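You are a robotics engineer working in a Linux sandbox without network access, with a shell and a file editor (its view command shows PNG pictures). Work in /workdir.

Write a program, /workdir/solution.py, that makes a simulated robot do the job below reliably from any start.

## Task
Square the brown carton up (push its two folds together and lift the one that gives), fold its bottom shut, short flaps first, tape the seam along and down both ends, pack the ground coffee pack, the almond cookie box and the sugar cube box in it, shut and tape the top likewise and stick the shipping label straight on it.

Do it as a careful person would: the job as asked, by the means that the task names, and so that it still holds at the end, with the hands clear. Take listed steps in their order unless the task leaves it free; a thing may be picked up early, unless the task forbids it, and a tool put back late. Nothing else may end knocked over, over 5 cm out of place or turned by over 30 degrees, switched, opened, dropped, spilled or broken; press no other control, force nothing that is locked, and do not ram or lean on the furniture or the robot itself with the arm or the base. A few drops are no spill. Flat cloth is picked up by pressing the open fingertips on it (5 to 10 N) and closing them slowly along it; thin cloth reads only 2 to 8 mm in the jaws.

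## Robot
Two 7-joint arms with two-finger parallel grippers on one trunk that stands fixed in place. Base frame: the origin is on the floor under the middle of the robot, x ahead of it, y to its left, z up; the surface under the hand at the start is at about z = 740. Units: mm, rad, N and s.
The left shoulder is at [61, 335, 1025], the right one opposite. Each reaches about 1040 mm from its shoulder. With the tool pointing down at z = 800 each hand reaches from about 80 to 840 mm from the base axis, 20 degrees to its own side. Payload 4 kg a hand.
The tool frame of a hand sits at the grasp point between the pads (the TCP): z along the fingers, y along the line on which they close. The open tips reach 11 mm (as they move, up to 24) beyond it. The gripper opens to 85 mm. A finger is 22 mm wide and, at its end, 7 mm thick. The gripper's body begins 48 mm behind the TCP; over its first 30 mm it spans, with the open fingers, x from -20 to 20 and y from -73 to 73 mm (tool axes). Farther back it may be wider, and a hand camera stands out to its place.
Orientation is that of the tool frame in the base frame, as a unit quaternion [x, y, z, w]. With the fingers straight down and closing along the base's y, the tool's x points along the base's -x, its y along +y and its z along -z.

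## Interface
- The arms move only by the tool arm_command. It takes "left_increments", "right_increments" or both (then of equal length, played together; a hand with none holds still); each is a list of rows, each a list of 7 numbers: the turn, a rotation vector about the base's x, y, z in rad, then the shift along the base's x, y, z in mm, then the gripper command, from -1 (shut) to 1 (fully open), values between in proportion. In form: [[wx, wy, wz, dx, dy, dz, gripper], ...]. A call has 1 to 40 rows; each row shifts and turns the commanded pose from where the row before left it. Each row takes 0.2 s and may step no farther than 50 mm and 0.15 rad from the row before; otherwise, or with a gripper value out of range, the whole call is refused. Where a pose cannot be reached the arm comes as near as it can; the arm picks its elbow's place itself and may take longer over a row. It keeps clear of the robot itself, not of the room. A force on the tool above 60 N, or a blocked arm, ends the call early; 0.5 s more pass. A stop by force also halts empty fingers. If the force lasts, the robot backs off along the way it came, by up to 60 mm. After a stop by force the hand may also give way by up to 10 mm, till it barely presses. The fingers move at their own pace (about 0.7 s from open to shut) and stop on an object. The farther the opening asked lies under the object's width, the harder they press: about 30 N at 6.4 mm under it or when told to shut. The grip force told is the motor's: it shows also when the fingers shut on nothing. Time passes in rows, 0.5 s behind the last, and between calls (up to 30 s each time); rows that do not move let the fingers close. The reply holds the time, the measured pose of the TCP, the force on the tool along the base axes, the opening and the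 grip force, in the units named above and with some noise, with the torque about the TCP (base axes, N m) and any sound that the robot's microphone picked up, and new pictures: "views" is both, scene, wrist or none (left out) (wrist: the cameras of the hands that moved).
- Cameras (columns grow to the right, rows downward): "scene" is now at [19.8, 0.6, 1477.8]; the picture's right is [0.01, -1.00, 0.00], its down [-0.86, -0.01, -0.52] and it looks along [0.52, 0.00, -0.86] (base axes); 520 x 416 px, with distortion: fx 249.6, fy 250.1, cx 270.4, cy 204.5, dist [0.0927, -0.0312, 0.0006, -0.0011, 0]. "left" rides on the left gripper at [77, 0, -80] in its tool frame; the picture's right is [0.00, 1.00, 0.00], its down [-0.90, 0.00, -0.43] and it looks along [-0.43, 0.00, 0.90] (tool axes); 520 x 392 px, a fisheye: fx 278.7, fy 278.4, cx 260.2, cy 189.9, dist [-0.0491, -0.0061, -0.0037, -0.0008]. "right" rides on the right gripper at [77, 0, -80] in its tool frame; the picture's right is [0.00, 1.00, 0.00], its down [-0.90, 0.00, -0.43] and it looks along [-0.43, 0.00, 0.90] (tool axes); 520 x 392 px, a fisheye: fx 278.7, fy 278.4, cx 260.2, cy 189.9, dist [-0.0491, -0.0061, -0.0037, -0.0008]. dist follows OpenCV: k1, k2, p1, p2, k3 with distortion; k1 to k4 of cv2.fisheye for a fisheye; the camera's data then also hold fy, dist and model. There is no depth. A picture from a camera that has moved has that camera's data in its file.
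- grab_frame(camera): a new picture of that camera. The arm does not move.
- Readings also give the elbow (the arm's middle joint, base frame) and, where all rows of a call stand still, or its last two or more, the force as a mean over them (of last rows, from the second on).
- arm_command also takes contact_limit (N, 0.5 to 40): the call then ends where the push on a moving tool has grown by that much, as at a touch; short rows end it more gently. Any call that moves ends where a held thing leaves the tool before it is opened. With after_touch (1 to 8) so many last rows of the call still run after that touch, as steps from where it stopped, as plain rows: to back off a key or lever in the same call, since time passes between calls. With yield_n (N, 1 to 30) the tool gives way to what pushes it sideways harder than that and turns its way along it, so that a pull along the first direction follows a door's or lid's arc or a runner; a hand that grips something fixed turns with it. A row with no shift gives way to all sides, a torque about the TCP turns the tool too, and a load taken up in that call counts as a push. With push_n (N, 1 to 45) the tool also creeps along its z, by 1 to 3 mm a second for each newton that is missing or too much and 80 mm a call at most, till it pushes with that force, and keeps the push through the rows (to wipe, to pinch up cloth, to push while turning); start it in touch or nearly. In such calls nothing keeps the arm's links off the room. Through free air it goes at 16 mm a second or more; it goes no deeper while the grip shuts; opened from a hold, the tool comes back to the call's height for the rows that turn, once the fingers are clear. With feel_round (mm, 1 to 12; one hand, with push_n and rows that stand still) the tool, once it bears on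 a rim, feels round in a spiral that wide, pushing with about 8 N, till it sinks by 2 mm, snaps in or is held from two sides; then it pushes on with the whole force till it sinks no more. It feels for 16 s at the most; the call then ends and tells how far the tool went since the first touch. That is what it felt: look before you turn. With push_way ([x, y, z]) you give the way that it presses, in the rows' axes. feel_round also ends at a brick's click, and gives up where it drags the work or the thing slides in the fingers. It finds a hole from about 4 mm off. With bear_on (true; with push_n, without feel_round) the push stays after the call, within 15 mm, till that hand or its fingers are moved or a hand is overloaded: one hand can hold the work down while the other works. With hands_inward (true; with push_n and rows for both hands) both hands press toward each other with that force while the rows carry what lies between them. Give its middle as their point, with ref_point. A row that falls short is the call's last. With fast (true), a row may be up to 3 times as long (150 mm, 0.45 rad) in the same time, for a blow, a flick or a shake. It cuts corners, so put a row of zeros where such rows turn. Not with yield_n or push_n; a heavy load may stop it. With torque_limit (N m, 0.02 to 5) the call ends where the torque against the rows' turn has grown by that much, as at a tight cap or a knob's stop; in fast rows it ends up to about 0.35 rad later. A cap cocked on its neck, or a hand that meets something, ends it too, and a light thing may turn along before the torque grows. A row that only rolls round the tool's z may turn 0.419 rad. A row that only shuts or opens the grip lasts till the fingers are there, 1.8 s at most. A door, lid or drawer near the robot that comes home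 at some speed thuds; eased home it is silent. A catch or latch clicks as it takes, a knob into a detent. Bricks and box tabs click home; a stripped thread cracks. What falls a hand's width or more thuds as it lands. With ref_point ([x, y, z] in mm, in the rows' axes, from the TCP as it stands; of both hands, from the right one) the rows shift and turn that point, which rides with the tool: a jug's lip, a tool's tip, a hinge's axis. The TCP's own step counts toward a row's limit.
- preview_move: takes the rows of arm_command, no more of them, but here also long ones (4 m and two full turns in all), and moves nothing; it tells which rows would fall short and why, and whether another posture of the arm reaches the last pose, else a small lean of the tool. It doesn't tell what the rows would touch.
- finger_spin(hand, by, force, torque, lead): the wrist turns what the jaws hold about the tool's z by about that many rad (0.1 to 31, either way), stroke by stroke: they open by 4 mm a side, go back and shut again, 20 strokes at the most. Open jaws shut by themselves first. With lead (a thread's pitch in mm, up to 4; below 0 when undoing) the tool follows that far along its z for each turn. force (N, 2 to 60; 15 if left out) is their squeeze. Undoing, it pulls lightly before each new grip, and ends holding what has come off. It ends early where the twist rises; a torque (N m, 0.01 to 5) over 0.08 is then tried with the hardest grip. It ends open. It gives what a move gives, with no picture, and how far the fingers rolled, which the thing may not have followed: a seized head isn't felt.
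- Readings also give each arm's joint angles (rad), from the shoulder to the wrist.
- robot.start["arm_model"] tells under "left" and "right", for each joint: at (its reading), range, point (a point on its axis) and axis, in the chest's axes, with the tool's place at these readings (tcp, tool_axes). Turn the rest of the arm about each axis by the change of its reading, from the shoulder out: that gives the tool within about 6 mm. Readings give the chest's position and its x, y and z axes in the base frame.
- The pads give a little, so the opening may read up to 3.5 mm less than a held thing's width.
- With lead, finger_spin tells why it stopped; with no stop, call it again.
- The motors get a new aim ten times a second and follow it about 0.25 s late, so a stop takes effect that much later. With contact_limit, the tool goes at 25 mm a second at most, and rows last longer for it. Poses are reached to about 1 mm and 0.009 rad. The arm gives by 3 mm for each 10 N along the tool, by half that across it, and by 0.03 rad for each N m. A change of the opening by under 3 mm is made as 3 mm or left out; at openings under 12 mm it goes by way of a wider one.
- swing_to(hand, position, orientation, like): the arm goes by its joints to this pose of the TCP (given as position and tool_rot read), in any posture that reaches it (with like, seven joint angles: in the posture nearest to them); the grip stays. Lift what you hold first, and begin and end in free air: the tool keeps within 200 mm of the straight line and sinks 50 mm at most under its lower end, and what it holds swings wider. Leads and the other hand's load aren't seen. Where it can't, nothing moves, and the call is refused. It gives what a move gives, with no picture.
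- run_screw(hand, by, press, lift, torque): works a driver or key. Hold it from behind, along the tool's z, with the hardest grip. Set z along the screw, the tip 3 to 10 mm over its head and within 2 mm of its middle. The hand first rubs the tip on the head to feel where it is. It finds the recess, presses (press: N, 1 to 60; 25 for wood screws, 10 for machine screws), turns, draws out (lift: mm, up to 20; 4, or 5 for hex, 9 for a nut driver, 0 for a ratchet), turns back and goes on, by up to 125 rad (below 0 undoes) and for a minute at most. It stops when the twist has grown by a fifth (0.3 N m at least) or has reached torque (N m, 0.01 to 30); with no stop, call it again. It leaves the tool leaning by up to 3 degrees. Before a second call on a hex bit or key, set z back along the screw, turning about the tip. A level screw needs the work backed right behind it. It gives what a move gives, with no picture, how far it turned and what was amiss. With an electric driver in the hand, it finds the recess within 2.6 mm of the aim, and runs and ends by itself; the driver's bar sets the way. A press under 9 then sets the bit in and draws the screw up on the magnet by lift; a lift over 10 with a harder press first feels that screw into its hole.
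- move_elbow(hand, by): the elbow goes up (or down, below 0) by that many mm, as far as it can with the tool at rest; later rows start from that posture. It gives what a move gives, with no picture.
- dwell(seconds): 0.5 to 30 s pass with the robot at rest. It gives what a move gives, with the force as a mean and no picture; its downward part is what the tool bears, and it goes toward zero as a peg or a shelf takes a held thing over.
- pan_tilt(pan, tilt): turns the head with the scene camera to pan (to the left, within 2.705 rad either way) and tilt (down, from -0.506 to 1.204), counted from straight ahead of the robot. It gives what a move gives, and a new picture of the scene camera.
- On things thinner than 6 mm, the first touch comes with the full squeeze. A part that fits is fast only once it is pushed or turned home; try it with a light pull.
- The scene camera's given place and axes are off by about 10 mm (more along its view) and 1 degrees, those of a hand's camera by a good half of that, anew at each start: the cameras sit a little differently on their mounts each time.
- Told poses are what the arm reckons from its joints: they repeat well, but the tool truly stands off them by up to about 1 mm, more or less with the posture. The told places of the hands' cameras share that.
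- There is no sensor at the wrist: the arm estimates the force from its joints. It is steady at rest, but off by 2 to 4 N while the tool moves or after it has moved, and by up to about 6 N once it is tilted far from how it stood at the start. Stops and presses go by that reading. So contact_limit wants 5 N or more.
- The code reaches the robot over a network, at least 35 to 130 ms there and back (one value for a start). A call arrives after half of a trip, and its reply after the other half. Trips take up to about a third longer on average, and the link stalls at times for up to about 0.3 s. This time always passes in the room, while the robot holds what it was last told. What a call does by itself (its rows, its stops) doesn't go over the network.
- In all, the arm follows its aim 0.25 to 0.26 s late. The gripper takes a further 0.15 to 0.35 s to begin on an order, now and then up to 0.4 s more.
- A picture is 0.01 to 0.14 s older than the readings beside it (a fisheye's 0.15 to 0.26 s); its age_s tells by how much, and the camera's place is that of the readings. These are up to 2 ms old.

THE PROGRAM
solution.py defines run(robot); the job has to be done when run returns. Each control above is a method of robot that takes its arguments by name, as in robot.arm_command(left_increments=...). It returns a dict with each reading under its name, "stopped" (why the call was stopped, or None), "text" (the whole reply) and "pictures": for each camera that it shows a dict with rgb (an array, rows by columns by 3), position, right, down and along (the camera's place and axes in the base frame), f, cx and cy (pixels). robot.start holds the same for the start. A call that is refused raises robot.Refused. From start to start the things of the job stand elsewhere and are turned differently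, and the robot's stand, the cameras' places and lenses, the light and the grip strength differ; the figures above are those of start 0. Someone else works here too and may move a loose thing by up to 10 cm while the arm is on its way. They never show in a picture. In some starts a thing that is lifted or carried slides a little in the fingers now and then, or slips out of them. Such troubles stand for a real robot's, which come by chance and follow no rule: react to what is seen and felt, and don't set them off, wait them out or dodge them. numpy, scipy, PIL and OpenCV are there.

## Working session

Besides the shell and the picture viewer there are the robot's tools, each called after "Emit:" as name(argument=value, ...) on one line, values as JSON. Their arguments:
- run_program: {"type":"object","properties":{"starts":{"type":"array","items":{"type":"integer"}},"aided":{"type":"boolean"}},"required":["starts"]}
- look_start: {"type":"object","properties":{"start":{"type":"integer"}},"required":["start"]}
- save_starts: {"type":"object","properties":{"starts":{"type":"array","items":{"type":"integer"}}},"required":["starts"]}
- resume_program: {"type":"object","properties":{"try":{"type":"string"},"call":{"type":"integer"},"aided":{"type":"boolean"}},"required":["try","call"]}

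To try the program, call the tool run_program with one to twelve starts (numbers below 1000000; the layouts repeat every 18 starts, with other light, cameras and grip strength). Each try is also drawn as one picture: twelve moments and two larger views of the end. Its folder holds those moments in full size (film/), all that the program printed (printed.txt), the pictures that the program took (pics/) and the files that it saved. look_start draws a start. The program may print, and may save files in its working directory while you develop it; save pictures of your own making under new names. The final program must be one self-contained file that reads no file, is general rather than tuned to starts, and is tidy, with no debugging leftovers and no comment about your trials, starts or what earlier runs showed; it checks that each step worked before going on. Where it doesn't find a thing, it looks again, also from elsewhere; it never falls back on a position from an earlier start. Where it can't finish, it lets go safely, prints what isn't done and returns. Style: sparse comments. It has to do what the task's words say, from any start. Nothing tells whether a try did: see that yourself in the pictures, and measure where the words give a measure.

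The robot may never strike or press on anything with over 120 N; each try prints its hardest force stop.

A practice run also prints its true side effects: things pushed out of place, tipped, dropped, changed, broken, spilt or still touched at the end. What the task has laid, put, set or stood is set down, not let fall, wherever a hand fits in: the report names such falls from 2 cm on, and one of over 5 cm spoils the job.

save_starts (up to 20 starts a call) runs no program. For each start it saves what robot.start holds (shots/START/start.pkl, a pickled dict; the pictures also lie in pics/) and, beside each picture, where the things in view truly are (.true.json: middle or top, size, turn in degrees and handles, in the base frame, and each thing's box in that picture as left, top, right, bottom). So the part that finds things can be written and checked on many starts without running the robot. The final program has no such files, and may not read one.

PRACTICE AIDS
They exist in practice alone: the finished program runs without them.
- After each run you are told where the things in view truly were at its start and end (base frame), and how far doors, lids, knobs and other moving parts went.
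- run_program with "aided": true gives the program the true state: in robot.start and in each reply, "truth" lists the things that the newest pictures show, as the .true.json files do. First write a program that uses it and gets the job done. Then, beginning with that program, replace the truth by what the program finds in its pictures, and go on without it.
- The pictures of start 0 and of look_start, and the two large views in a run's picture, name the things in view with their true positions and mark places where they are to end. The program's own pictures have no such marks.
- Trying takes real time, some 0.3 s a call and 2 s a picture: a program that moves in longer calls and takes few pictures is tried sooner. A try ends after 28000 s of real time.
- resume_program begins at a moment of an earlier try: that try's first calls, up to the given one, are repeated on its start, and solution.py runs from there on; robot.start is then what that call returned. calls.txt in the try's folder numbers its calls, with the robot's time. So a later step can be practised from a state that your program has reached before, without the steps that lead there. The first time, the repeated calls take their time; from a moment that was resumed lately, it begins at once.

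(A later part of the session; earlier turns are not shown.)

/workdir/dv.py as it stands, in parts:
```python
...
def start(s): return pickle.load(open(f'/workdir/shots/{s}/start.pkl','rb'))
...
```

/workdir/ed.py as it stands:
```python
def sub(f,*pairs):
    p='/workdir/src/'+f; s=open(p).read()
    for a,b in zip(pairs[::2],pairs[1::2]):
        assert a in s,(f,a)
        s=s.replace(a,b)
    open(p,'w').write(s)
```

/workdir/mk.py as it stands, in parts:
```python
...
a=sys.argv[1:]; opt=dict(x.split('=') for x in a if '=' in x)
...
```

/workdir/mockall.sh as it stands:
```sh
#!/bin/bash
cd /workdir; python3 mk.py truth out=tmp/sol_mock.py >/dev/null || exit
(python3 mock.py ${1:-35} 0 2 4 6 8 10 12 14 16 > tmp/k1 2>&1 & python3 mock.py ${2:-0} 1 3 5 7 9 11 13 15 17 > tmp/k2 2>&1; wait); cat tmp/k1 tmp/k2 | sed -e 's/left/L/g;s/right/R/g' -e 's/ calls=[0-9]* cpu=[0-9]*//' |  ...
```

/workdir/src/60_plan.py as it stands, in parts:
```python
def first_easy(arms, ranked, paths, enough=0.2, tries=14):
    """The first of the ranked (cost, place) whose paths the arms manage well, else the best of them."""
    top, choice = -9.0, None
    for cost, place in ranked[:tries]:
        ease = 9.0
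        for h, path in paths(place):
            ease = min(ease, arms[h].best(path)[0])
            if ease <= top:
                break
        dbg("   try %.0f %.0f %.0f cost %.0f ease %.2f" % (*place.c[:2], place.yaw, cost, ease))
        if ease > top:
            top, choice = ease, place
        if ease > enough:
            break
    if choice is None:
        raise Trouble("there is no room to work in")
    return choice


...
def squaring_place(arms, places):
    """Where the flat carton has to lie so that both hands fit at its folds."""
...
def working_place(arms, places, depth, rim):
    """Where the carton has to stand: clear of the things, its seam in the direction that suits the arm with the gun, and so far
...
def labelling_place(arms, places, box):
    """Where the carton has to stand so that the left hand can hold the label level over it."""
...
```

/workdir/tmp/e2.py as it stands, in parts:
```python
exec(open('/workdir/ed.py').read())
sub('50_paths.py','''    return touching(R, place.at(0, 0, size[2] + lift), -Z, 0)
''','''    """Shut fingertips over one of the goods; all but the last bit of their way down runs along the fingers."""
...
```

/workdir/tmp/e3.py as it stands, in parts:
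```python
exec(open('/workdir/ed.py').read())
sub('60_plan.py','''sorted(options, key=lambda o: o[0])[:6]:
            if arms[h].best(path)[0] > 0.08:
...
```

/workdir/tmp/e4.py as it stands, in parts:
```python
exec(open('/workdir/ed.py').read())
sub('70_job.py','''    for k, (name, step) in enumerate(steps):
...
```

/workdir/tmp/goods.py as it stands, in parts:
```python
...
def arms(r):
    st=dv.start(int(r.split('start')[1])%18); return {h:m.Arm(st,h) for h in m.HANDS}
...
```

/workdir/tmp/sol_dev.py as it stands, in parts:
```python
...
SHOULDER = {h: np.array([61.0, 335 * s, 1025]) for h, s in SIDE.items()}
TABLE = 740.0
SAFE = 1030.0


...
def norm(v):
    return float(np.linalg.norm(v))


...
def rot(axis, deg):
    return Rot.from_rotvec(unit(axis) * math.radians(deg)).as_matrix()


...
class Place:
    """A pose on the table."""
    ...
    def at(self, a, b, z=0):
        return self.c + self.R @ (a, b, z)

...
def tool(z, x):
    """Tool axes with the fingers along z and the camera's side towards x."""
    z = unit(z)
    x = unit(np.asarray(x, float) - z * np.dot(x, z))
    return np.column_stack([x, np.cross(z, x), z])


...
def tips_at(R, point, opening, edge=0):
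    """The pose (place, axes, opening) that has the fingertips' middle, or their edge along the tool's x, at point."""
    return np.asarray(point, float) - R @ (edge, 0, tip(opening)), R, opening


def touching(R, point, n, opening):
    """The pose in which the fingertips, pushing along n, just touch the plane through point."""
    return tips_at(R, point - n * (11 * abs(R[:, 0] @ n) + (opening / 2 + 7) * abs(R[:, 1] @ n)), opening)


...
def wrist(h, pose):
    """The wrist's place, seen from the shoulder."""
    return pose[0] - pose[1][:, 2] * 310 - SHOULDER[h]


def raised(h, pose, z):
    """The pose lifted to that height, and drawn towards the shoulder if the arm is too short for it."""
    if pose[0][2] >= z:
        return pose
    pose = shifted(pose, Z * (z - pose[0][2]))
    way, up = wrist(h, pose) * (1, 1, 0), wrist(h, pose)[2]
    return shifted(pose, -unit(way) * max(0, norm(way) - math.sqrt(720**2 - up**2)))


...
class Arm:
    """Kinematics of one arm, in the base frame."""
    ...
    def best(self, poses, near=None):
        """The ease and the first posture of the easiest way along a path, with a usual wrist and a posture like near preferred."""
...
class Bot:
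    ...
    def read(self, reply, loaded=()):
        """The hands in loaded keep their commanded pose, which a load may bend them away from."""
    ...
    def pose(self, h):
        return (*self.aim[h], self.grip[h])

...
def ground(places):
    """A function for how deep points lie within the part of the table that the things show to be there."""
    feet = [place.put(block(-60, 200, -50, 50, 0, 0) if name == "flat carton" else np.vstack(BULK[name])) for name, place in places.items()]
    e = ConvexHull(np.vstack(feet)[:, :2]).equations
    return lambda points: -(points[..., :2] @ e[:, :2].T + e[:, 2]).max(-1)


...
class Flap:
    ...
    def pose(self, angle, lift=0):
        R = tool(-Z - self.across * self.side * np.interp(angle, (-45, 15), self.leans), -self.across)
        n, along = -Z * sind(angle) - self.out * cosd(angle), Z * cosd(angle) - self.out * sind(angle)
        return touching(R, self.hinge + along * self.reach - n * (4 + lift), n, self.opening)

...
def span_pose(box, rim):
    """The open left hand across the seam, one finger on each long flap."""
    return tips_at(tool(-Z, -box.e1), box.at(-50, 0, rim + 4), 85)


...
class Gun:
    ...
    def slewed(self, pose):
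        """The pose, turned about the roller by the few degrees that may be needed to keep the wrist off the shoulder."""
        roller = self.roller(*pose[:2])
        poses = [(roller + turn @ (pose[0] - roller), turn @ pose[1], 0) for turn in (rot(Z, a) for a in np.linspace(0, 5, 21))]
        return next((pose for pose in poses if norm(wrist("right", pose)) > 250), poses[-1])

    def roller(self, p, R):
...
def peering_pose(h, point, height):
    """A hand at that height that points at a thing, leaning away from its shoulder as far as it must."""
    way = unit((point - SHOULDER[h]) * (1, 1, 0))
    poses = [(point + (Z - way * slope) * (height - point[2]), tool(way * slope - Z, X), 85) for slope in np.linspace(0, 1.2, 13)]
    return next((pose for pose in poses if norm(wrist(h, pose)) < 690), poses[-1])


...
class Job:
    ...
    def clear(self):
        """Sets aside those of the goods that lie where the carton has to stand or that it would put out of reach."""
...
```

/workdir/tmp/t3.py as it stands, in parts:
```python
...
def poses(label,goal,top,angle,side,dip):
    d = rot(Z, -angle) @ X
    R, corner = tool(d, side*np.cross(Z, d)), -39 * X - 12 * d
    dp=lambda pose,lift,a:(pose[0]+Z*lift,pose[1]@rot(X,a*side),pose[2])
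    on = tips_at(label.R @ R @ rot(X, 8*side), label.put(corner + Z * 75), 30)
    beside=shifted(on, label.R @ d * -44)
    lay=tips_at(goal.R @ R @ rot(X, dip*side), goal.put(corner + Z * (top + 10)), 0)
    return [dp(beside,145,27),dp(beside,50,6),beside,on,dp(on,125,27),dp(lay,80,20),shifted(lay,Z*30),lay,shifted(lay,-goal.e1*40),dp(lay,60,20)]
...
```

```bash
cd /workdir; cat > tmp/plans.py <<'E'
import sys,glob,pickle,base64; sys.path.insert(0,'/workdir'); sys.path.insert(0,'/workdir/tmp')
import dv, numpy as np, importlib
m=importlib.import_module(sys.argv[1]); last=[]; m.dbg=lambda *a:last.append(a[0])
seen=set()
for f in sorted(glob.glob('/workdir/runs/04[1-7]_*/stage6.txt'))[::-1]:
    r=f[:-11]; k=int(r.split('start')[1])%18
    if k in seen or k%2!=int(sys.argv[2]): continue
    seen.add(k); st=dv.start(k); A={h:m.Arm(st,h) for h in m.HANDS}
    s=pickle.loads(base64.b64decode(open(r+'/stage1.txt').read())); P={n:m.Place(*v) for n,v in s['places'].items()}; depth=m.ground(P)
    out='%2d'%k
    def show(o): 
        global out
        e=[float(l.split()[-1]) for l in last]; out+=' | %4.0f %4.0f %4.0f e%.2f n%d'%(*o.c[:2],o.yaw,max(e),len(e)); last.clear()
    o=m.squaring_place(A,P); show(o); out+=' *' if o is not P['flat carton'] else '  '
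    del P['flat carton']
    show(m.working_place(A,P,depth,m.RIM_DOWN)); b=m.working_place(A,P,depth,m.RIM_UP); show(b)
    P={n:v for n,v in P.items() if n not in m.GOODS}; show(m.labelling_place(A,P,b))
    print(out,flush=True)
E
python3 mk.py out=tmp/sol_a.py
cat > tmp/e5.py <<'E'
exec(open('/workdir/ed.py').read())
sub('00_base.py','''def raised(h, pose, z):''','''def first_within(h, poses, least, most):
    """The first of the poses that has the wrist that far from the shoulder, else the last."""
    return next((pose for pose in poses if least < norm(wrist(h, pose)) < most), poses[-1])


def raised(h, pose, z):''')
sub('50_paths.py','''        poses = [(roller + turn @ (pose[0] - roller), turn @ pose[1], 0) for turn in (rot(Z, a) for a in np.linspace(0, 5, 21))]
        return next((pose for pose in poses if norm(wrist("right", pose)) > 250), poses[-1])
''','''        turns = [rot(Z, a) for a in np.linspace(0, 5, 21)]
        return first_within("right", [(roller + turn @ (pose[0] - roller), turn @ pose[1], 0) for turn in turns], 250, math.inf)
''',
'''    poses = [(point + (Z - way * slope) * (height - point[2]), tool(way * slope - Z, X), 85) for slope in np.linspace(0, 1.2, 13)]
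    return next((pose for pose in poses if norm(wrist(h, pose)) < 690), poses[-1])
''','''    return first_within(h, [(point + (Z - way * slope) * (height - point[2]), tool(way * slope - Z, X), 85) for slope in np.linspace(0, 1.2, 13)], 0, 690)
''',
'''    return tips_at(tool(-Z, -box.e1), box.at(-50, 0, rim + 4), 85)
''','''    leaned = [tool(box.e1 * slope - Z, -box.e1) for slope in np.linspace(0, 0.25, 6)]
    return first_within("left", [touching(R, box.at(-50, 0, rim + 4), -Z, 85) for R in leaned], 0, 712)
''')
sub('60_plan.py','''            ease = min(ease, arms[h].best(path)[0])
''','''            ease = min(ease, arms[h].best(path)[0], (STRETCH - max(norm(wrist(h, pose)) for pose in path)) / 100)
''')
sub('00_base.py','''TABLE = 740.0
SAFE = 1030.0
''','''TABLE, SAFE, STRETCH = 740.0, 1030.0, 732.0
''')
E
python3 tmp/e5.py; python3 mk.py out=tmp/sol_dev.py
for v in sol_a sol_dev; do (python3 tmp/plans.py $v 0 > tmp/p0 & python3 tmp/plans.py $v 1 > tmp/p1; wait); cat tmp/p0 tmp/p1 | sort -n > tmp/p_$v; done; cat tmp/p_sol_a; echo; diff tmp/p_sol_a tmp/p_sol_dev | grep "^>"
```

```text
2102 lines
2106 lines
 0 |  345 -159  -90 e0.50 n1 * |  490 -210   18 e0.34 n1 |  490 -210   18 e0.35 n1 |  490 -210    5 e0.31 n2
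 1 |  540 -189  -90 e0.50 n1 * |  490 -210   18 e0.34 n1 |  500 -230   14 e0.32 n1 |  500 -230   14 e0.34 n1
 2 |  472   -3 -102 e0.40 n4 * |  440 -130   33 e0.16 n3 |  440 -130   33 e0.27 n3 |  440 -180   15 e0.17 n2
 3 |  436 -179  -92 e0.50 n1   |  490 -210   18 e0.34 n1 |  480 -200   20 e0.35 n1 |  480 -200   20 e0.35 n1
 4 |  402  -75  -84 e0.50 n1 * |  490 -210   18 e0.34 n1 |  480 -190   21 e0.34 n1 |  480 -190   21 e0.25 n1
 5 |  567 -147  -78 e0.50 n1 * |  530 -200   15 e0.24 n1 |  530 -200   15 e0.24 n1 |  530 -200   15 e0.28 n1
 6 |  476 -180  -90 e0.50 n1 * |  520 -210   15 e0.29 n1 |  520 -210   15 e0.26 n1 |  520 -210   15 e0.38 n1
 7 |  418 -183  -90 e0.50 n1 * |  490 -210   18 e0.34 n1 |  480 -200   20 e0.35 n1 |  480 -200   20 e0.48 n1
 8 |  542 -176  -84 e0.50 n1 * |  490 -210   18 e0.34 n1 |  490 -220   17 e0.35 n1 |  490 -220   17 e0.40 n1
 9 |  665  -40  -90 e0.50 n1 * |  550 -200   13 e0.17 n5 |  550 -180   15 e0.21 n1 |  550 -180   15 e0.31 n1
10 |  533  -59  -72 e0.50 n3 * |  490 -200   19 e0.32 n1 |  470 -150   27 e0.28 n1 |  470 -150   27 e0.19 n1
11 |  536 -154  -90 e0.50 n1 * |  490 -210   18 e0.34 n1 |  490 -220   17 e0.35 n1 |  490 -220   17 e0.35 n1
12 |  531 -202  -90 e0.50 n1 * |  490 -210   18 e0.34 n1 |  490 -210   18 e0.35 n1 |  490 -210   18 e0.28 n1
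13 |  562  -86 -118 e0.30 n1   |  490 -210   18 e0.34 n1 |  480 -190   21 e0.34 n1 |  480 -190   21 e0.29 n1
14 |  430 -101  -90 e0.50 n1 * |  490 -210   18 e0.34 n1 |  490 -210   18 e0.35 n1 |  490 -210   18 e0.45 n1
15 |  501 -166 -120 e0.37 n1 * |  490 -210   18 e0.34 n1 |  490 -220   17 e0.35 n1 |  490 -220    5 e0.30 n2
16 |  424 -198  -84 e0.50 n1 * |  510 -230   13 e0.34 n1 |  510 -230   13 e0.28 n1 |  510 -230   13 e0.26 n1
17 |  426 -206  -90 e0.50 n1 * |  490 -210   18 e0.34 n1 |  500 -230   14 e0.32 n1 |  500 -230   14 e0.36 n1

>  0 |  345 -159  -90 e0.50 n1 * |  490 -210   18 e0.22 n1 |  490 -210   18 e0.35 n1 |  490 -210    5 e0.31 n2
>  1 |  540 -189  -90 e0.50 n1 * |  490 -210   18 e0.22 n1 |  500 -230   14 e0.25 n1 |  500 -230   14 e0.34 n1
>  3 |  436 -179  -92 e0.50 n1   |  490 -210   18 e0.22 n1 |  480 -200   20 e0.35 n1 |  480 -200   20 e0.35 n1
>  4 |  402  -75  -84 e0.50 n1 * |  490 -210   18 e0.22 n1 |  480 -190   21 e0.34 n1 |  480 -190   21 e0.25 n1
>  5 |  567 -147  -78 e0.50 n1 * |  530 -200   15 e0.17 n1 |  530 -200   15 e0.24 n1 |  530 -200   15 e0.28 n1
>  6 |  476 -180  -90 e0.50 n1 * |  520 -210   15 e0.23 n1 |  520 -210   15 e0.24 n1 |  520 -210   15 e0.24 n1
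>  7 |  418 -183  -90 e0.50 n1 * |  490 -210   18 e0.22 n1 |  480 -200   20 e0.35 n1 |  480 -200   20 e0.48 n1
>  8 |  542 -176  -84 e0.50 n1 * |  490 -210   18 e0.22 n1 |  490 -220   17 e0.32 n1 |  490 -220   17 e0.40 n1
>  9 |  665  -40  -90 e0.48 n1 * |  550 -220   11 e0.12 n14 |  550 -200   13 e0.18 n7 |  550 -200   13 e0.28 n1
> 10 |  533  -59  -72 e0.50 n3 * |  490 -200   19 e0.29 n1 |  470 -150   27 e0.28 n1 |  470 -150   27 e0.19 n1
> 11 |  536 -154  -90 e0.50 n1 * |  490 -210   18 e0.22 n1 |  490 -220   17 e0.32 n1 |  490 -220   17 e0.35 n1
> 12 |  531 -202  -90 e0.50 n1 * |  490 -210   18 e0.22 n1 |  490 -210   18 e0.35 n1 |  490 -210   18 e0.28 n1
> 13 |  528  -68  -90 e0.50 n2 * |  490 -210   18 e0.22 n1 |  480 -190   21 e0.34 n1 |  480 -190   21 e0.20 n1
> 14 |  430 -101  -90 e0.50 n1 * |  490 -210   18 e0.22 n1 |  490 -210   18 e0.35 n1 |  490 -210   18 e0.45 n1
> 15 |  501 -166 -120 e0.37 n1 * |  490 -210   18 e0.22 n1 |  490 -220   17 e0.32 n1 |  490 -220    5 e0.30 n2
> 16 |  424 -198  -84 e0.50 n1 * |  510 -230   13 e0.24 n1 |  510 -230   13 e0.21 n1 |  510 -230   13 e0.26 n1
> 17 |  426 -206  -90 e0.50 n1 * |  490 -210   18 e0.22 n1 |  500 -230   14 e0.25 n1 |  500 -230   14 e0.36 n1
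```

```bash
cd /workdir; ./mockall.sh 2>&1 | sed -e 's/open_tube:[0-9]* hands 1[45];\? *//g' -e 's/lay_strip:[0-9]* hands 16;\? *//' | grep -v "^ *$" | tail -40; sed -n 131,137p src/05_dbg.py; python3 mk.py nopeek
```

```text
start 0 t=564 peerL2 slidR1 carrR0 see_L!2 takeL2 labeL!3 
start 2 t=629 survL3 peerR1 peerR0 carrR1 see_L!2 see_R1 see_L!2 pickL1 pickL1 holdL1 takeL1 labeL!3 
     take_folds:1480 R tape gun 4; 
start 4 t=592 peerL1 peerR1 carrL2 see_L!3 carrL1 see_L!2 aim_L1 labeL!3 
start 6 t=577 survR3 see_L!3 see_L!3 takeL1 labeL!3 
     lay_strip:1786 hands 18
start 8 t=600 see_L!4 see_R1 carrL1 see_L!2 takeL2 labeL!3 
start 10 t=580 peerL1 carrL!2 see_L!3 see_R1 carrL1 see_L!2 takeL1 labeL!3 
start 12 t=624 survR3 pickL2 carrL3 carrL1 see_L!2 takeL2 labeL!3 
     put_down:1868 L table -3; 
start 14 t=574 squaR1 carrR1 carrL0 see_L!3 see_R0 carrL1 see_L!2 takeL2 labeL!3 
start 16 t=579 survR3 carrR0 carrL1 see_L2 takeL3 labeL!3 
     lay_strip:1786 hands 18
start 1 t=590 survR2 peerL1 carrL2 tapeR0 carrL0 see_L!2 takeL1 aim_L1 labeL!3 
start 3 t=649 survR3 pickL1 carrR0 carrL3 see_R0 tapeR0 carrL0 see_L!2 takeL2 aim_L!1 labeL!3 
     put_down:1868 L table -3; 
start 5 t=569 see_L!3 tapeR1 carrR1 see_L!3 takeL2 labeL!3 
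start 7 t=558 survR3 peerL1 carrR0 tapeR1 see_L!2 takeL1 labeL!3 
     lay_strip:1794 R limit [6] 0; taped:1552 R limit [6] 0
start 9 t=558 tapeR1 carrR1 carrL0 pickL2 takeL2 labeL!3 
start 11 t=558 see_L!4 see_R1 carrL1 see_L!2 takeL2 labeL!3 
start 13 t=567 peerL1 carrL2 see_R1 carrL0 see_L!2 takeL1 labeL!3 
start 15 t=566 see_R1 see_L!2 takeL2 
start 17 t=586 survR3 carrR0 carrL0 tapeR2 carrR1 carrL0 see_L!2 tapeR1 takeL2 labeL!3 
def dbg_peek(b, tag, cam="scene"):
    if PEEK and not MOCK and (TRUTH or tag == "failed"):
        T = dbg_truth(b.robot.grab_frame(camera=cam), "peek " + tag, cam)
        if T:
            dbg_line(T, tag)


2106 lines
```

Emit:
run_program(starts=[265,261,254,252,253,255,256,259,260,266,267,257], aided=true)

```text
start 265: the program ran to its end; ended at 680 s after 323 calls; force stops 0; side effects: none; picture: runs/048_start265/film.png
truly, at the start (base frame, mm): brown carton middle [560.0, -85.0, 742.0], turned -119.0 degrees; ground coffee pack middle [378.0, 87.0, 760.0], turned 165.0 degrees; brown carton inside top [521.0, -63.0, 813.0], turned -119.0 degrees; almond cookie box middle [497.0, 228.0, 759.0], turned -81.0 degrees; sugar cube box middle [352.0, 195.0, 755.0], turned 153.0 degrees; shipping label middle [628.0, 152.0, 815.0], turned -128.0 degrees; red napkin middle [652.0, 371.0, 748.0], its own corners [[622.0, 498.0, 741.0], [691.0, 316.0, 754.0], [669.0, 418.0, 755.0], [780.0, 365.0, 749.0]], 36% lying open; brown carton back bottom flap middle [417.0, -165.0, 751.0], turned to 0.0 degrees (shut 90.0, open 0.0); brown carton back wall middle [492.0, -207.0, 751.0], turned to 178.0 degrees (shut 90.0, open 0.0); label feeder middle [652.0, 134.0, 777.0], turned -128.0 degrees; brown carton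 front bottom flap middle [485.0, -43.0, 742.0], turned to 0.0 degrees (shut 90.0, open 0.0); brown carton left bottom flap middle [503.0, -18.0, 748.0], turned to 0.0 degrees (shut 90.0, open 0.0); brown carton left wall middle [575.0, -59.0, 748.0], turned to 2.0 degrees (shut 90.0, open 0.0); brown carton back top flap middle [567.0, -249.0, 751.0], turned to 0.0 degrees (shut 90.0, open 0.0); brown carton front top flap middle [635.0, -127.0, 742.0], turned to 0.0 degrees (shut 90.0, open 0.0); brown carton left top flap middle [647.0, -99.0, 748.0], turned to 0.0 degrees (shut 90.0, open 0.0)
truly, at the end (base frame, mm): brown carton middle [452.0, -120.0, 792.0], turned 20.0 degrees; shipping label middle [470.0, -151.0, 845.0], turned -71.0 degrees; red tape gun middle [502.0, -454.0, 769.0], turned 14.0 degrees; brown carton back top flap middle [495.0, -219.0, 843.0], turned to 90.0 degrees (shut 90.0, open 0.0); brown carton left top flap middle [418.0, -208.0, 839.0], turned to 89.9 degrees (shut 90.0, open 0.0); brown carton back wall middle [508.0, -252.0, 792.0], turned to 92.5 degrees (shut 90.0, open 0.0); red napkin middle [652.0, 370.0, 747.0], its own corners [[622.0, 498.0, 741.0], [692.0, 311.0, 757.0], [669.0, 418.0, 755.0], [780.0, 365.0, 749.0]], 37% lying open; brown carton left wall middle [385.0, -222.0, 792.0], turned to 87.5 degrees (shut 90.0, open 0.0); brown carton front top flap middle [465.0, -153.0, 843.0], turned to 90.2 degrees (shut 90.0, open 0.0); brown carton right top flap middle [543.0, -164.0, 839.0], turned to 89.9 degrees (shut 90.0, open 0.0); label feeder middle [652.0, 134.0, 777.0], turned -128.0 degrees
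truly, parts that move: brown carton back bottom flap turns from 90 (shut) to 0 (open) degrees: 0 at the start, -50.1 to 90.3 on the way, 90 at the end; brown carton back wall turns from 90 (shut) to 0 (open) degrees: 178 at the start, 51.1 to 178 on the way, 92.5 at the end; brown carton front bottom flap turns from 90 (shut) to 0 (open) degrees: 0 at the start, -28.3 to 90.3 on the way, 90 at the end; brown carton left bottom flap turns from 90 (shut) to 0 (open) degrees: 0 at the start, 0 to 110.5 on the way, 89.7 at the end; brown carton left wall turns from 90 (shut) to 0 (open) degrees: 2 at the start, 2 to 128.9 on the way, 87.5 at the end; brown carton back top flap turns from 90 (shut) to 0 (open) degrees: 0 at the start, -79.6 to 90.3 on the way, 90 at the end; brown carton front top flap turns from 90 (shut) to 0 (open) degrees: 0 at the start, -75.4 to 90.3 on the way, 90.2 at the end; brown carton left top flap turns from 90 (shut) to 0 (open) degrees: 0 at the start, 0 to 107.4 on the way, 89.9 at the end

start 261: the program ran to its end; ended at 649 s after 304 calls; force stops 0; side effects: none; picture: runs/048_start261/film.png
truly, at the start (base frame, mm): ground coffee pack middle [507.0, 143.0, 760.0], turned -14.0 degrees; brown carton inside top [646.0, -44.0, 813.0], turned -95.0 degrees; almond cookie box middle [483.0, 286.0, 759.0], turned -43.0 degrees; sugar cube box middle [645.0, 192.0, 755.0], turned 104.0 degrees; shipping label middle [757.0, 175.0, 815.0], turned -72.0 degrees; brown carton back bottom flap middle [592.0, -179.0, 751.0], turned to 0.0 degrees (shut 90.0, open 0.0); brown carton front bottom flap middle [604.0, -40.0, 742.0], turned to 0.0 degrees (shut 90.0, open 0.0); brown carton left bottom flap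 middle [611.0, -10.0, 748.0], turned to 0.0 degrees (shut 90.0, open 0.0); brown carton back wall middle [678.0, -187.0, 751.0], turned to 178.0 degrees (shut 90.0, open 0.0); label feeder middle [785.0, 185.0, 777.0], turned -72.0 degrees; brown carton left wall middle [693.0, -18.0, 748.0], turned to 2.0 degrees (shut 90.0, open 0.0); red napkin middle [753.0, 421.0, 748.0], its own corners [[722.0, 548.0, 741.0], [791.0, 366.0, 754.0], [769.0, 468.0, 755.0], [880.0, 415.0, 749.0]], 36% lying open; brown carton back top flap middle [764.0, -195.0, 751.0], turned to 0.0 degrees (shut 90.0, open 0.0)
truly, at the end (base frame, mm): brown carton middle [529.0, -131.0, 792.0], turned 12.0 degrees; shipping label middle [541.0, -165.0, 845.0], turned -78.0 degrees; brown carton back top flap middle [556.0, -236.0, 843.0], turned to 90.1 degrees (shut 90.0, open 0.0); red tape gun middle [626.0, -420.0, 769.0], turned 1.0 degrees; brown carton left top flap middle [481.0, -214.0, 839.0], turned to 89.9 degrees (shut 90.0, open 0.0); brown carton back wall middle [563.0, -271.0, 792.0], turned to 92.0 degrees (shut 90.0, open 0.0); brown carton left wall middle [446.0, -222.0, 792.0], turned to 88.0 degrees (shut 90.0, open 0.0); brown carton front top flap middle [536.0, -166.0, 843.0], turned to 90.2 degrees (shut 90.0, open 0.0); brown carton right top flap middle [611.0, -188.0, 839.0], turned to 89.9 degrees (shut 90.0, open 0.0); red napkin middle [753.0, 421.0, 748.0], its own corners [[722.0, 548.0, 741.0], [791.0, 366.0, 754.0], [769.0, 468.0, 755.0], [880.0, 415.0, 749.0]], 36% lying open
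truly, parts that move: brown carton back bottom flap turns from 90 (shut) to 0 (open) degrees: 0 at the start, -34.7 to 90.3 on the way, 90 at the end; brown carton front bottom flap turns from 90 (shut) to 0 (open) degrees: 0 at the start, -45.3 to 90.3 on the way, 90 at the end; brown carton left bottom flap turns from 90 (shut) to 0 (open) degrees: 0 at the start, 0 to 113.1 on the way, 89.7 at the end; brown carton back wall turns from 90 (shut) to 0 (open) degrees: 178 at the start, 50.8 to 178 on the way, 92 at the end; brown carton left wall turns from 90 (shut) to 0 (open) degrees: 2 at the start, 2 to 129.2 on the way, 88 at the end; brown carton back top flap turns from 90 (shut) to 0 (open) degrees: 0 at the start, -78.6 to 90.3 on the way, 90.1 at the end; brown carton left top flap turns from 90 (shut) to 0 (open) degrees: 0 at the start, 0 to 106.6 on the way, 89.9 at the end; brown carton front top flap turns from 90 (shut) to 0 (open) degrees: 0 at the start, -77.2 to 90.3 on the way, 90.2 at the end

start 254: the program ran to its end; ended at 723 s after 341 calls; force stops 0; side effects: none; picture: runs/048_start254/film.png
truly, at the start (base frame, mm): brown carton middle [356.0, -51.0, 742.0], turned -92.0 degrees; ground coffee pack middle [312.0, 165.0, 760.0], turned 90.0 degrees; brown carton inside top [311.0, -50.0, 813.0], turned -92.0 degrees; almond cookie box middle [316.0, 297.0, 759.0], turned -21.0 degrees; sugar cube box middle [431.0, 173.0, 755.0], turned -70.0 degrees; shipping label middle [552.0, 194.0, 815.0], turned -81.0 degrees; carton leaflet middle [702.0, -136.0, 873.0], turned -93.0 degrees; red napkin middle [552.0, 421.0, 748.0], its own corners [[522.0, 548.0, 741.0], [591.0, 366.0, 754.0], [569.0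, 468.0, 755.0], [680.0, 415.0, 749.0]], 36% lying open; label feeder middle [582.0, 199.0, 777.0], turned -81.0 degrees; brown carton back top flap middle [437.0, -194.0, 751.0], turned to 0.0 degrees (shut 90.0, open 0.0); brown carton front top flap middle [442.0, -54.0, 742.0], turned to 0.0 degrees (shut 90.0, open 0.0); brown carton left top flap middle [439.0, -24.0, 748.0], turned to 0.0 degrees (shut 90.0, open 0.0); brown carton back wall middle [351.0, -191.0, 751.0], turned to 178.0 degrees (shut 90.0, open 0.0); brown carton left wall middle [357.0, -21.0, 748.0], turned to 2.0 degrees (shut 90.0, open 0.0); red tape gun middle [378.0, -360.0, 769.0], turned 0.0 degrees; brown carton back bottom flap middle [265.0, -188.0, 751.0], turned to 0.0 degrees (shut 90.0, open 0.0)
truly, at the end (base frame, mm): brown carton middle [453.0, -101.0, 792.0], turned 5.0 degrees; shipping label middle [461.0, -134.0, 845.0], turned -86.0 degrees; red tape gun middle [378.0, -360.0, 769.0], turned -1.0 degrees; red napkin middle [552.0, 421.0, 748.0], its own corners [[522.0, 548.0, 741.0], [591.0, 366.0, 754.0], [569.0, 468.0, 755.0], [680.0, 415.0, 749.0]], 36% lying open; label feeder middle [582.0, 199.0, 777.0], turned -81.0 degrees; brown carton back top flap middle [468.0, -208.0, 843.0], turned to 89.8 degrees (shut 90.0, open 0.0); brown carton back wall middle [471.0, -243.0, 792.0], turned to 92.6 degrees (shut 90.0, open 0.0); brown carton left top flap middle [396.0, -176.0, 839.0], turned to 89.7 degrees (shut 90.0, open 0.0); brown carton right top flap middle [528.0, -168.0, 839.0], turned to 89.7 degrees (shut 90.0, open 0.0); brown carton front top flap middle [456.0, -136.0, 843.0], turned to 90.0 degrees (shut 90.0, open 0.0); brown carton left wall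 middle [361.0, -181.0, 792.0], turned to 87.4 degrees (shut 90.0, open 0.0); brown carton right wall middle [563.0, -164.0, 792.0], turned to 87.4 degrees (shut 90.0, open 0.0)
truly, parts that move: brown carton back top flap turns from 90 (shut) to 0 (open) degrees: 0 at the start, -79.7 to 90.3 on the way, 89.8 at the end; brown carton front top flap turns from 90 (shut) to 0 (open) degrees: 0 at the start, -76.2 to 90.3 on the way, 90 at the end; brown carton left top flap turns from 90 (shut) to 0 (open) degrees: 0 at the start, 0 to 107.3 on the way, 89.7 at the end; brown carton back wall turns from 90 (shut) to 0 (open) degrees: 178 at the start, 51.2 to 178 on the way, 92.6 at the end; brown carton left wall turns from 90 (shut) to 0 (open) degrees: 2 at the start, 2 to 128.8 on the way, 87.4 at the end; brown carton back bottom flap turns from 90 (shut) to 0 (open) degrees: 0 at the start, -53.2 to 90.3 on the way, 90 at the end; brown carton left bottom flap turns from 90 (shut) to 0 (open) degrees: 0 at the start, 0 to 111.8 on the way, 89.7 at the end; brown carton front bottom flap turns from 90 (shut) to 0 (open) degrees: 0 at the start, -26.2 to 90.9 on the way, 90 at the end

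start 252: the program ran to its end; ended at 672 s after 318 calls; force stops 0; side effects: none; picture: runs/048_start252/film.png
truly, at the start (base frame, mm): brown carton middle [360.0, -152.0, 742.0], turned -106.0 degrees; ground coffee pack middle [356.0, 32.0, 760.0], turned 5.0 degrees; brown carton inside top [317.0, -140.0, 813.0], turned -106.0 degrees; almond cookie box middle [275.0, 252.0, 759.0], turned -153.0 degrees; sugar cube box middle [463.0, 172.0, 755.0], turned 114.0 degrees; shipping label middle [531.0, 31.0, 815.0], turned -93.0 degrees; label feeder middle [561.0, 29.0, 777.0], turned -93.0 degrees; brown carton front top flap middle [442.0, -177.0, 742.0], turned to 0.0 degrees (shut 90.0, open 0.0); brown carton left top flap middle [447.0, -147.0, 748.0], turned to 0.0 degrees (shut 90.0, open 0.0); brown carton back top flap middle [403.0, -311.0, 751.0], turned to 0.0 degrees (shut 90.0, open 0.0); brown carton left wall middle [368.0, -123.0, 748.0], turned to 2.0 degrees (shut 90.0, open 0.0); brown carton back wall middle [320.0, -287.0, 751.0], turned to 178.0 degrees (shut 90.0, open 0.0); red tape gun middle [456.0, -470.0, 769.0], turned 5.0 degrees; carton leaflet middle [785.0, -183.0, 873.0], turned -91.0 degrees; red napkin middle [552.0, 371.0, 748.0], its own corners [[522.0, 498.0, 741.0], [591.0, 316.0, 754.0], [569.0, 418.0, 755.0], [680.0, 365.0, 749.0]], 36% lying open; brown carton left bottom flap middle [289.0, -100.0, 748.0], turned to 0.0 degrees (shut 90.0, open 0.0)
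truly, at the end (base frame, mm): brown carton middle [483.0, -139.0, 792.0], turned 5.0 degrees; shipping label middle [490.0, -175.0, 845.0], turned -87.0 degrees; red tape gun middle [456.0, -470.0, 769.0], turned 3.0 degrees; red napkin middle [552.0, 371.0, 748.0], its own corners [[522.0, 498.0, 741.0], [591.0, 316.0, 754.0], [569.0, 418.0, 755.0], [680.0, 365.0, 749.0]], 36% lying open; brown carton back top flap middle [498.0, -246.0, 843.0], turned to 90.0 degrees (shut 90.0, open 0.0); brown carton back wall middle [501.0, -281.0, 792.0], turned to 92.2 degrees (shut 90.0, open 0.0); brown carton left top flap middle [426.0, -214.0, 839.0], turned to 89.9 degrees (shut 90.0, open 0.0); brown carton right top flap middle [558.0, -205.0, 839.0], turned to 89.9 degrees (shut 90.0, open 0.0); brown carton left wall middle [391.0, -219.0, 792.0], turned to 87.8 degrees (shut 90.0, open 0.0); brown carton front top flap middle [486.0, -174.0, 843.0], turned to 90.2 degrees (shut 90.0, open 0.0); brown carton right wall middle [593.0, -201.0, 792.0], turned to 87.8 degrees (shut 90.0, open 0.0)
truly, parts that move: brown carton front top flap turns from 90 (shut) to 0 (open) degrees: 0 at the start, -74.6 to 90.3 on the way, 90.2 at the end; brown carton left top flap turns from 90 (shut) to 0 (open) degrees: 0 at the start, 0 to 106.1 on the way, 89.9 at the end; brown carton back top flap turns from 90 (shut) to 0 (open) degrees: 0 at the start, -79.7 to 90.3 on the way, 90 at the end; brown carton left wall turns from 90 (shut) to 0 (open) degrees: 2 at the start, 2 to 128.8 on the way, 87.8 at the end; brown carton back wall turns from 90 (shut) to 0 (open) degrees: 178 at the start, 51.2 to 178 on the way, 92.2 at the end; brown carton left bottom flap turns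 from 90 (shut) to 0 (open) degrees: 0 at the start, 0 to 111.4 on the way, 89.7 at the end; brown carton back bottom flap turns from 90 (shut) to 0 (open) degrees: 0 at the start, -46.4 to 90.3 on the way, 90 at the end; brown carton front bottom flap turns from 90 (shut) to 0 (open) degrees: 0 at the start, -32.7 to 90.3 on the way, 90 at the end

start 253: the program ran to its end; ended at 673 s after 311 calls; force stops 0; side effects: none; picture: runs/048_start253/film.png
truly, at the start (base frame, mm): brown carton middle [518.0, -214.0, 742.0], turned -31.0 degrees; ground coffee pack middle [307.0, -26.0, 760.0], turned -1.0 degrees; brown carton inside top [495.0, -252.0, 813.0], turned -31.0 degrees; almond cookie box middle [290.0, 109.0, 759.0], turned -11.0 degrees; sugar cube box middle [431.0, 22.0, 755.0], turned -124.0 degrees; shipping label middle [582.0, 26.0, 815.0], turned -85.0 degrees; brown carton back bottom flap middle [593.0, -361.0, 751.0], turned to 0.0 degrees (shut 90.0, open 0.0); brown carton back wall middle [638.0, -287.0, 751.0], turned to 178.0 degrees (shut 90.0, open 0.0); red tape gun middle [425.0, -581.0, 769.0], turned 6.0 degrees; brown carton front bottom flap middle [473.0, -288.0, 742.0], turned to 0.0 degrees (shut 90.0, open 0.0); brown carton left bottom flap middle [450.0, -269.0, 748.0], turned to 0.0 degrees (shut 90.0, open 0.0); brown carton left wall middle [492.0, -199.0, 748.0], turned to 2.0 degrees (shut 90.0, open 0.0); brown carton back top flap middle [683.0, -214.0, 751.0], turned to 0.0 degrees (shut 90.0, open 0.0); label feeder middle [612.0, 29.0, 777.0], turned -85.0 degrees; brown carton front top flap middle [563.0, -141.0, 742.0], turned to 0.0 degrees (shut 90.0, open 0.0); brown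 carton left top flap middle [535.0, -128.0, 748.0], turned to 0.0 degrees (shut 90.0, open 0.0)
truly, at the end (base frame, mm): brown carton middle [477.0, -162.0, 792.0], turned 14.0 degrees; shipping label middle [489.0, -194.0, 845.0], turned -75.0 degrees; red tape gun middle [424.0, -580.0, 769.0], turned 5.0 degrees; brown carton back top flap middle [509.0, -265.0, 843.0], turned to 90.0 degrees (shut 90.0, open 0.0); brown carton left top flap middle [433.0, -246.0, 839.0], turned to 89.9 degrees (shut 90.0, open 0.0); brown carton back wall middle [518.0, -300.0, 792.0], turned to 92.2 degrees (shut 90.0, open 0.0); red napkin middle [602.0, 271.0, 748.0], its own corners [[572.0, 398.0, 741.0], [641.0, 216.0, 754.0], [619.0, 318.0, 755.0], [730.0, 265.0, 749.0]], 36% lying open; brown carton left wall middle [399.0, -257.0, 792.0], turned to 87.8 degrees (shut 90.0, open 0.0); brown carton front top flap middle [486.0, -197.0, 843.0], turned to 90.2 degrees (shut 90.0, open 0.0); brown carton right top flap middle [562.0, -216.0, 839.0], turned to 89.9 degrees (shut 90.0, open 0.0); brown carton right wall middle [596.0, -206.0, 792.0], turned to 87.8 degrees (shut 90.0, open 0.0)
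truly, parts that move: brown carton back bottom flap turns from 90 (shut) to 0 (open) degrees: 0 at the start, -45.9 to 90.3 on the way, 90 at the end; brown carton back wall turns from 90 (shut) to 0 (open) degrees: 178 at the start, 51.4 to 178 on the way, 92.2 at the end; brown carton front bottom flap turns from 90 (shut) to 0 (open) degrees: 0 at the start, -33.9 to 90.3 on the way, 90 at the end; brown carton left bottom flap turns from 90 (shut) to 0 (open) degrees: 0 at the start, 0 to 112.1 on the way, 89.7 at the end; brown carton left wall turns from 90 (shut) to 0 (open) degrees: 2 at the start, 2 to 128.6 on the way, 87.8 at the end; brown carton back top flap turns from 90 (shut) to 0 (open) degrees: 0 at the start, -79.5 to 90.3 on the way, 90 at the end; brown carton front top flap turns from 90 (shut) to 0 (open) degrees: 0 at the start, -75.3 to 90.3 on the way, 90.2 at the end; brown carton left top flap turns from 90 (shut) to 0 (open) degrees: 0 at the start, 0 to 107.6 on the way, 89.9 at the end

start 255: the program ran to its end; ended at 203 s after 87 calls; force stops 0; side effects: none; picture: runs/048_start255/film.png
truly, at the start (base frame, mm): brown carton middle [433.0, -181.0, 742.0], turned -92.0 degrees; ground coffee pack middle [281.0, -91.0, 760.0], turned -88.0 degrees; brown carton inside top [389.0, -180.0, 813.0], turned -92.0 degrees; almond cookie box middle [325.0, 45.0, 759.0], turned 88.0 degrees; sugar cube box middle [475.0, -22.0, 755.0], turned 176.0 degrees; shipping label middle [567.0, 22.0, 815.0], turned -91.0 degrees; brown carton back top flap middle [516.0, -323.0, 751.0], turned to 0.0 degrees (shut 90.0, open 0.0); brown carton back wall middle [429.0, -321.0, 751.0], turned to 178.0 degrees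 (shut 90.0, open 0.0); label feeder middle [597.0, 22.0, 777.0], turned -91.0 degrees; red tape gun middle [419.0, -553.0, 769.0], turned 1.0 degrees; brown carton back bottom flap middle [343.0, -318.0, 751.0], turned to 0.0 degrees (shut 90.0, open 0.0); brown carton front top flap middle [519.0, -183.0, 742.0], turned to 0.0 degrees (shut 90.0, open 0.0); brown carton left wall middle [434.0, -151.0, 748.0], turned to 2.0 degrees (shut 90.0, open 0.0); brown carton left top flap middle [516.0, -153.0, 748.0], turned to 0.0 degrees (shut 90.0, open 0.0); brown carton left bottom flap middle [352.0, -148.0, 748.0], turned to 0.0 degrees (shut 90.0, open 0.0); carton leaflet middle [794.0, -333.0, 873.0], turned -77.0 degrees
truly, at the end (base frame, mm): brown carton middle [433.0, -148.0, 742.0], turned -92.0 degrees; ground coffee pack middle [440.0, 120.0, 760.0], turned -70.0 degrees; brown carton inside top [389.0, -146.0, 813.0], turned -92.0 degrees; almond cookie box middle [325.0, 45.0, 759.0], turned 88.0 degrees; sugar cube box middle [540.0, 179.0, 757.0], turned 110.0 degrees; shipping label middle [567.0, 22.0, 815.0], turned -91.0 degrees; red tape gun middle [419.0, -553.0, 769.0], turned 1.0 degrees; brown carton back wall middle [430.0, -255.0, 835.0], turned to 140.2 degrees (shut 90.0, open 0.0); brown carton back top flap middle [516.0, -258.0, 835.0], turned to -0.0 degrees (shut 90.0, open 0.0); brown carton right wall middle [428.0, -303.0, 787.0], turned to 39.8 degrees (shut 90.0, open 0.0); brown carton right top flap middle [511.0, -305.0, 787.0], turned to 0.3 degrees (shut 90.0, open 0.0); brown carton back bottom flap middle [344.0, -253.0, 835.0], turned to -0.0 degrees (shut 90.0, open 0.0); brown carton right bottom flap middle [346.0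, -300.0, 787.0], turned to 0.4 degrees (shut 90.0, open 0.0); red napkin middle [602.0, 271.0, 746.0], its own corners [[572.0, 398.0, 741.0], [644.0, 203.0, 757.0], [619.0, 318.0, 755.0], [730.0, 265.0, 749.0]], 37% lying open; carton leaflet middle [794.0, -333.0, 873.0], turned -77.0 degrees
truly, parts that move: brown carton back top flap turns from 90 (shut) to 0 (open) degrees: 0 at the start, 0 to 0 on the way, -0 at the end; brown carton back wall turns from 90 (shut) to 0 (open) degrees: 178 at the start, 132 to 178 on the way, 140.2 at the end; brown carton back bottom flap turns from 90 (shut) to 0 (open) degrees: 0 at the start, 0 to 0 on the way, -0 at the end; brown carton front top flap turns from 90 (shut) to 0 (open) degrees: 0 at the start, 0 to 0 on the way, -0 at the end; brown carton left wall turns from 90 (shut) to 0 (open) degrees: 2 at the start, 2 to 48 on the way, 39.8 at the end; brown carton left top flap turns from 90 (shut) to 0 (open) degrees: 0 at the start, 0 to 0.1 on the way, 0.1 at the end; brown carton left bottom flap turns from 90 (shut) to 0 (open) degrees: 0 at the start, 0 to 0.1 on the way, 0.1 at the end; brown carton front bottom flap turns from 90 (shut) to 0 (open) degrees: 0 at the start, 0 to 0 on the way, 0 at the end
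Stopped: the hands don't hold the carton. Not done: standing it bottom up, folding the bottom, taping the bottom, turning the carton over, opening the top, packing, folding the top, taping the top, labelling.

start 256: the program ran to its end; ended at 220 s after 90 calls; force stops 0; side effects: none; picture: runs/048_start256/film.png
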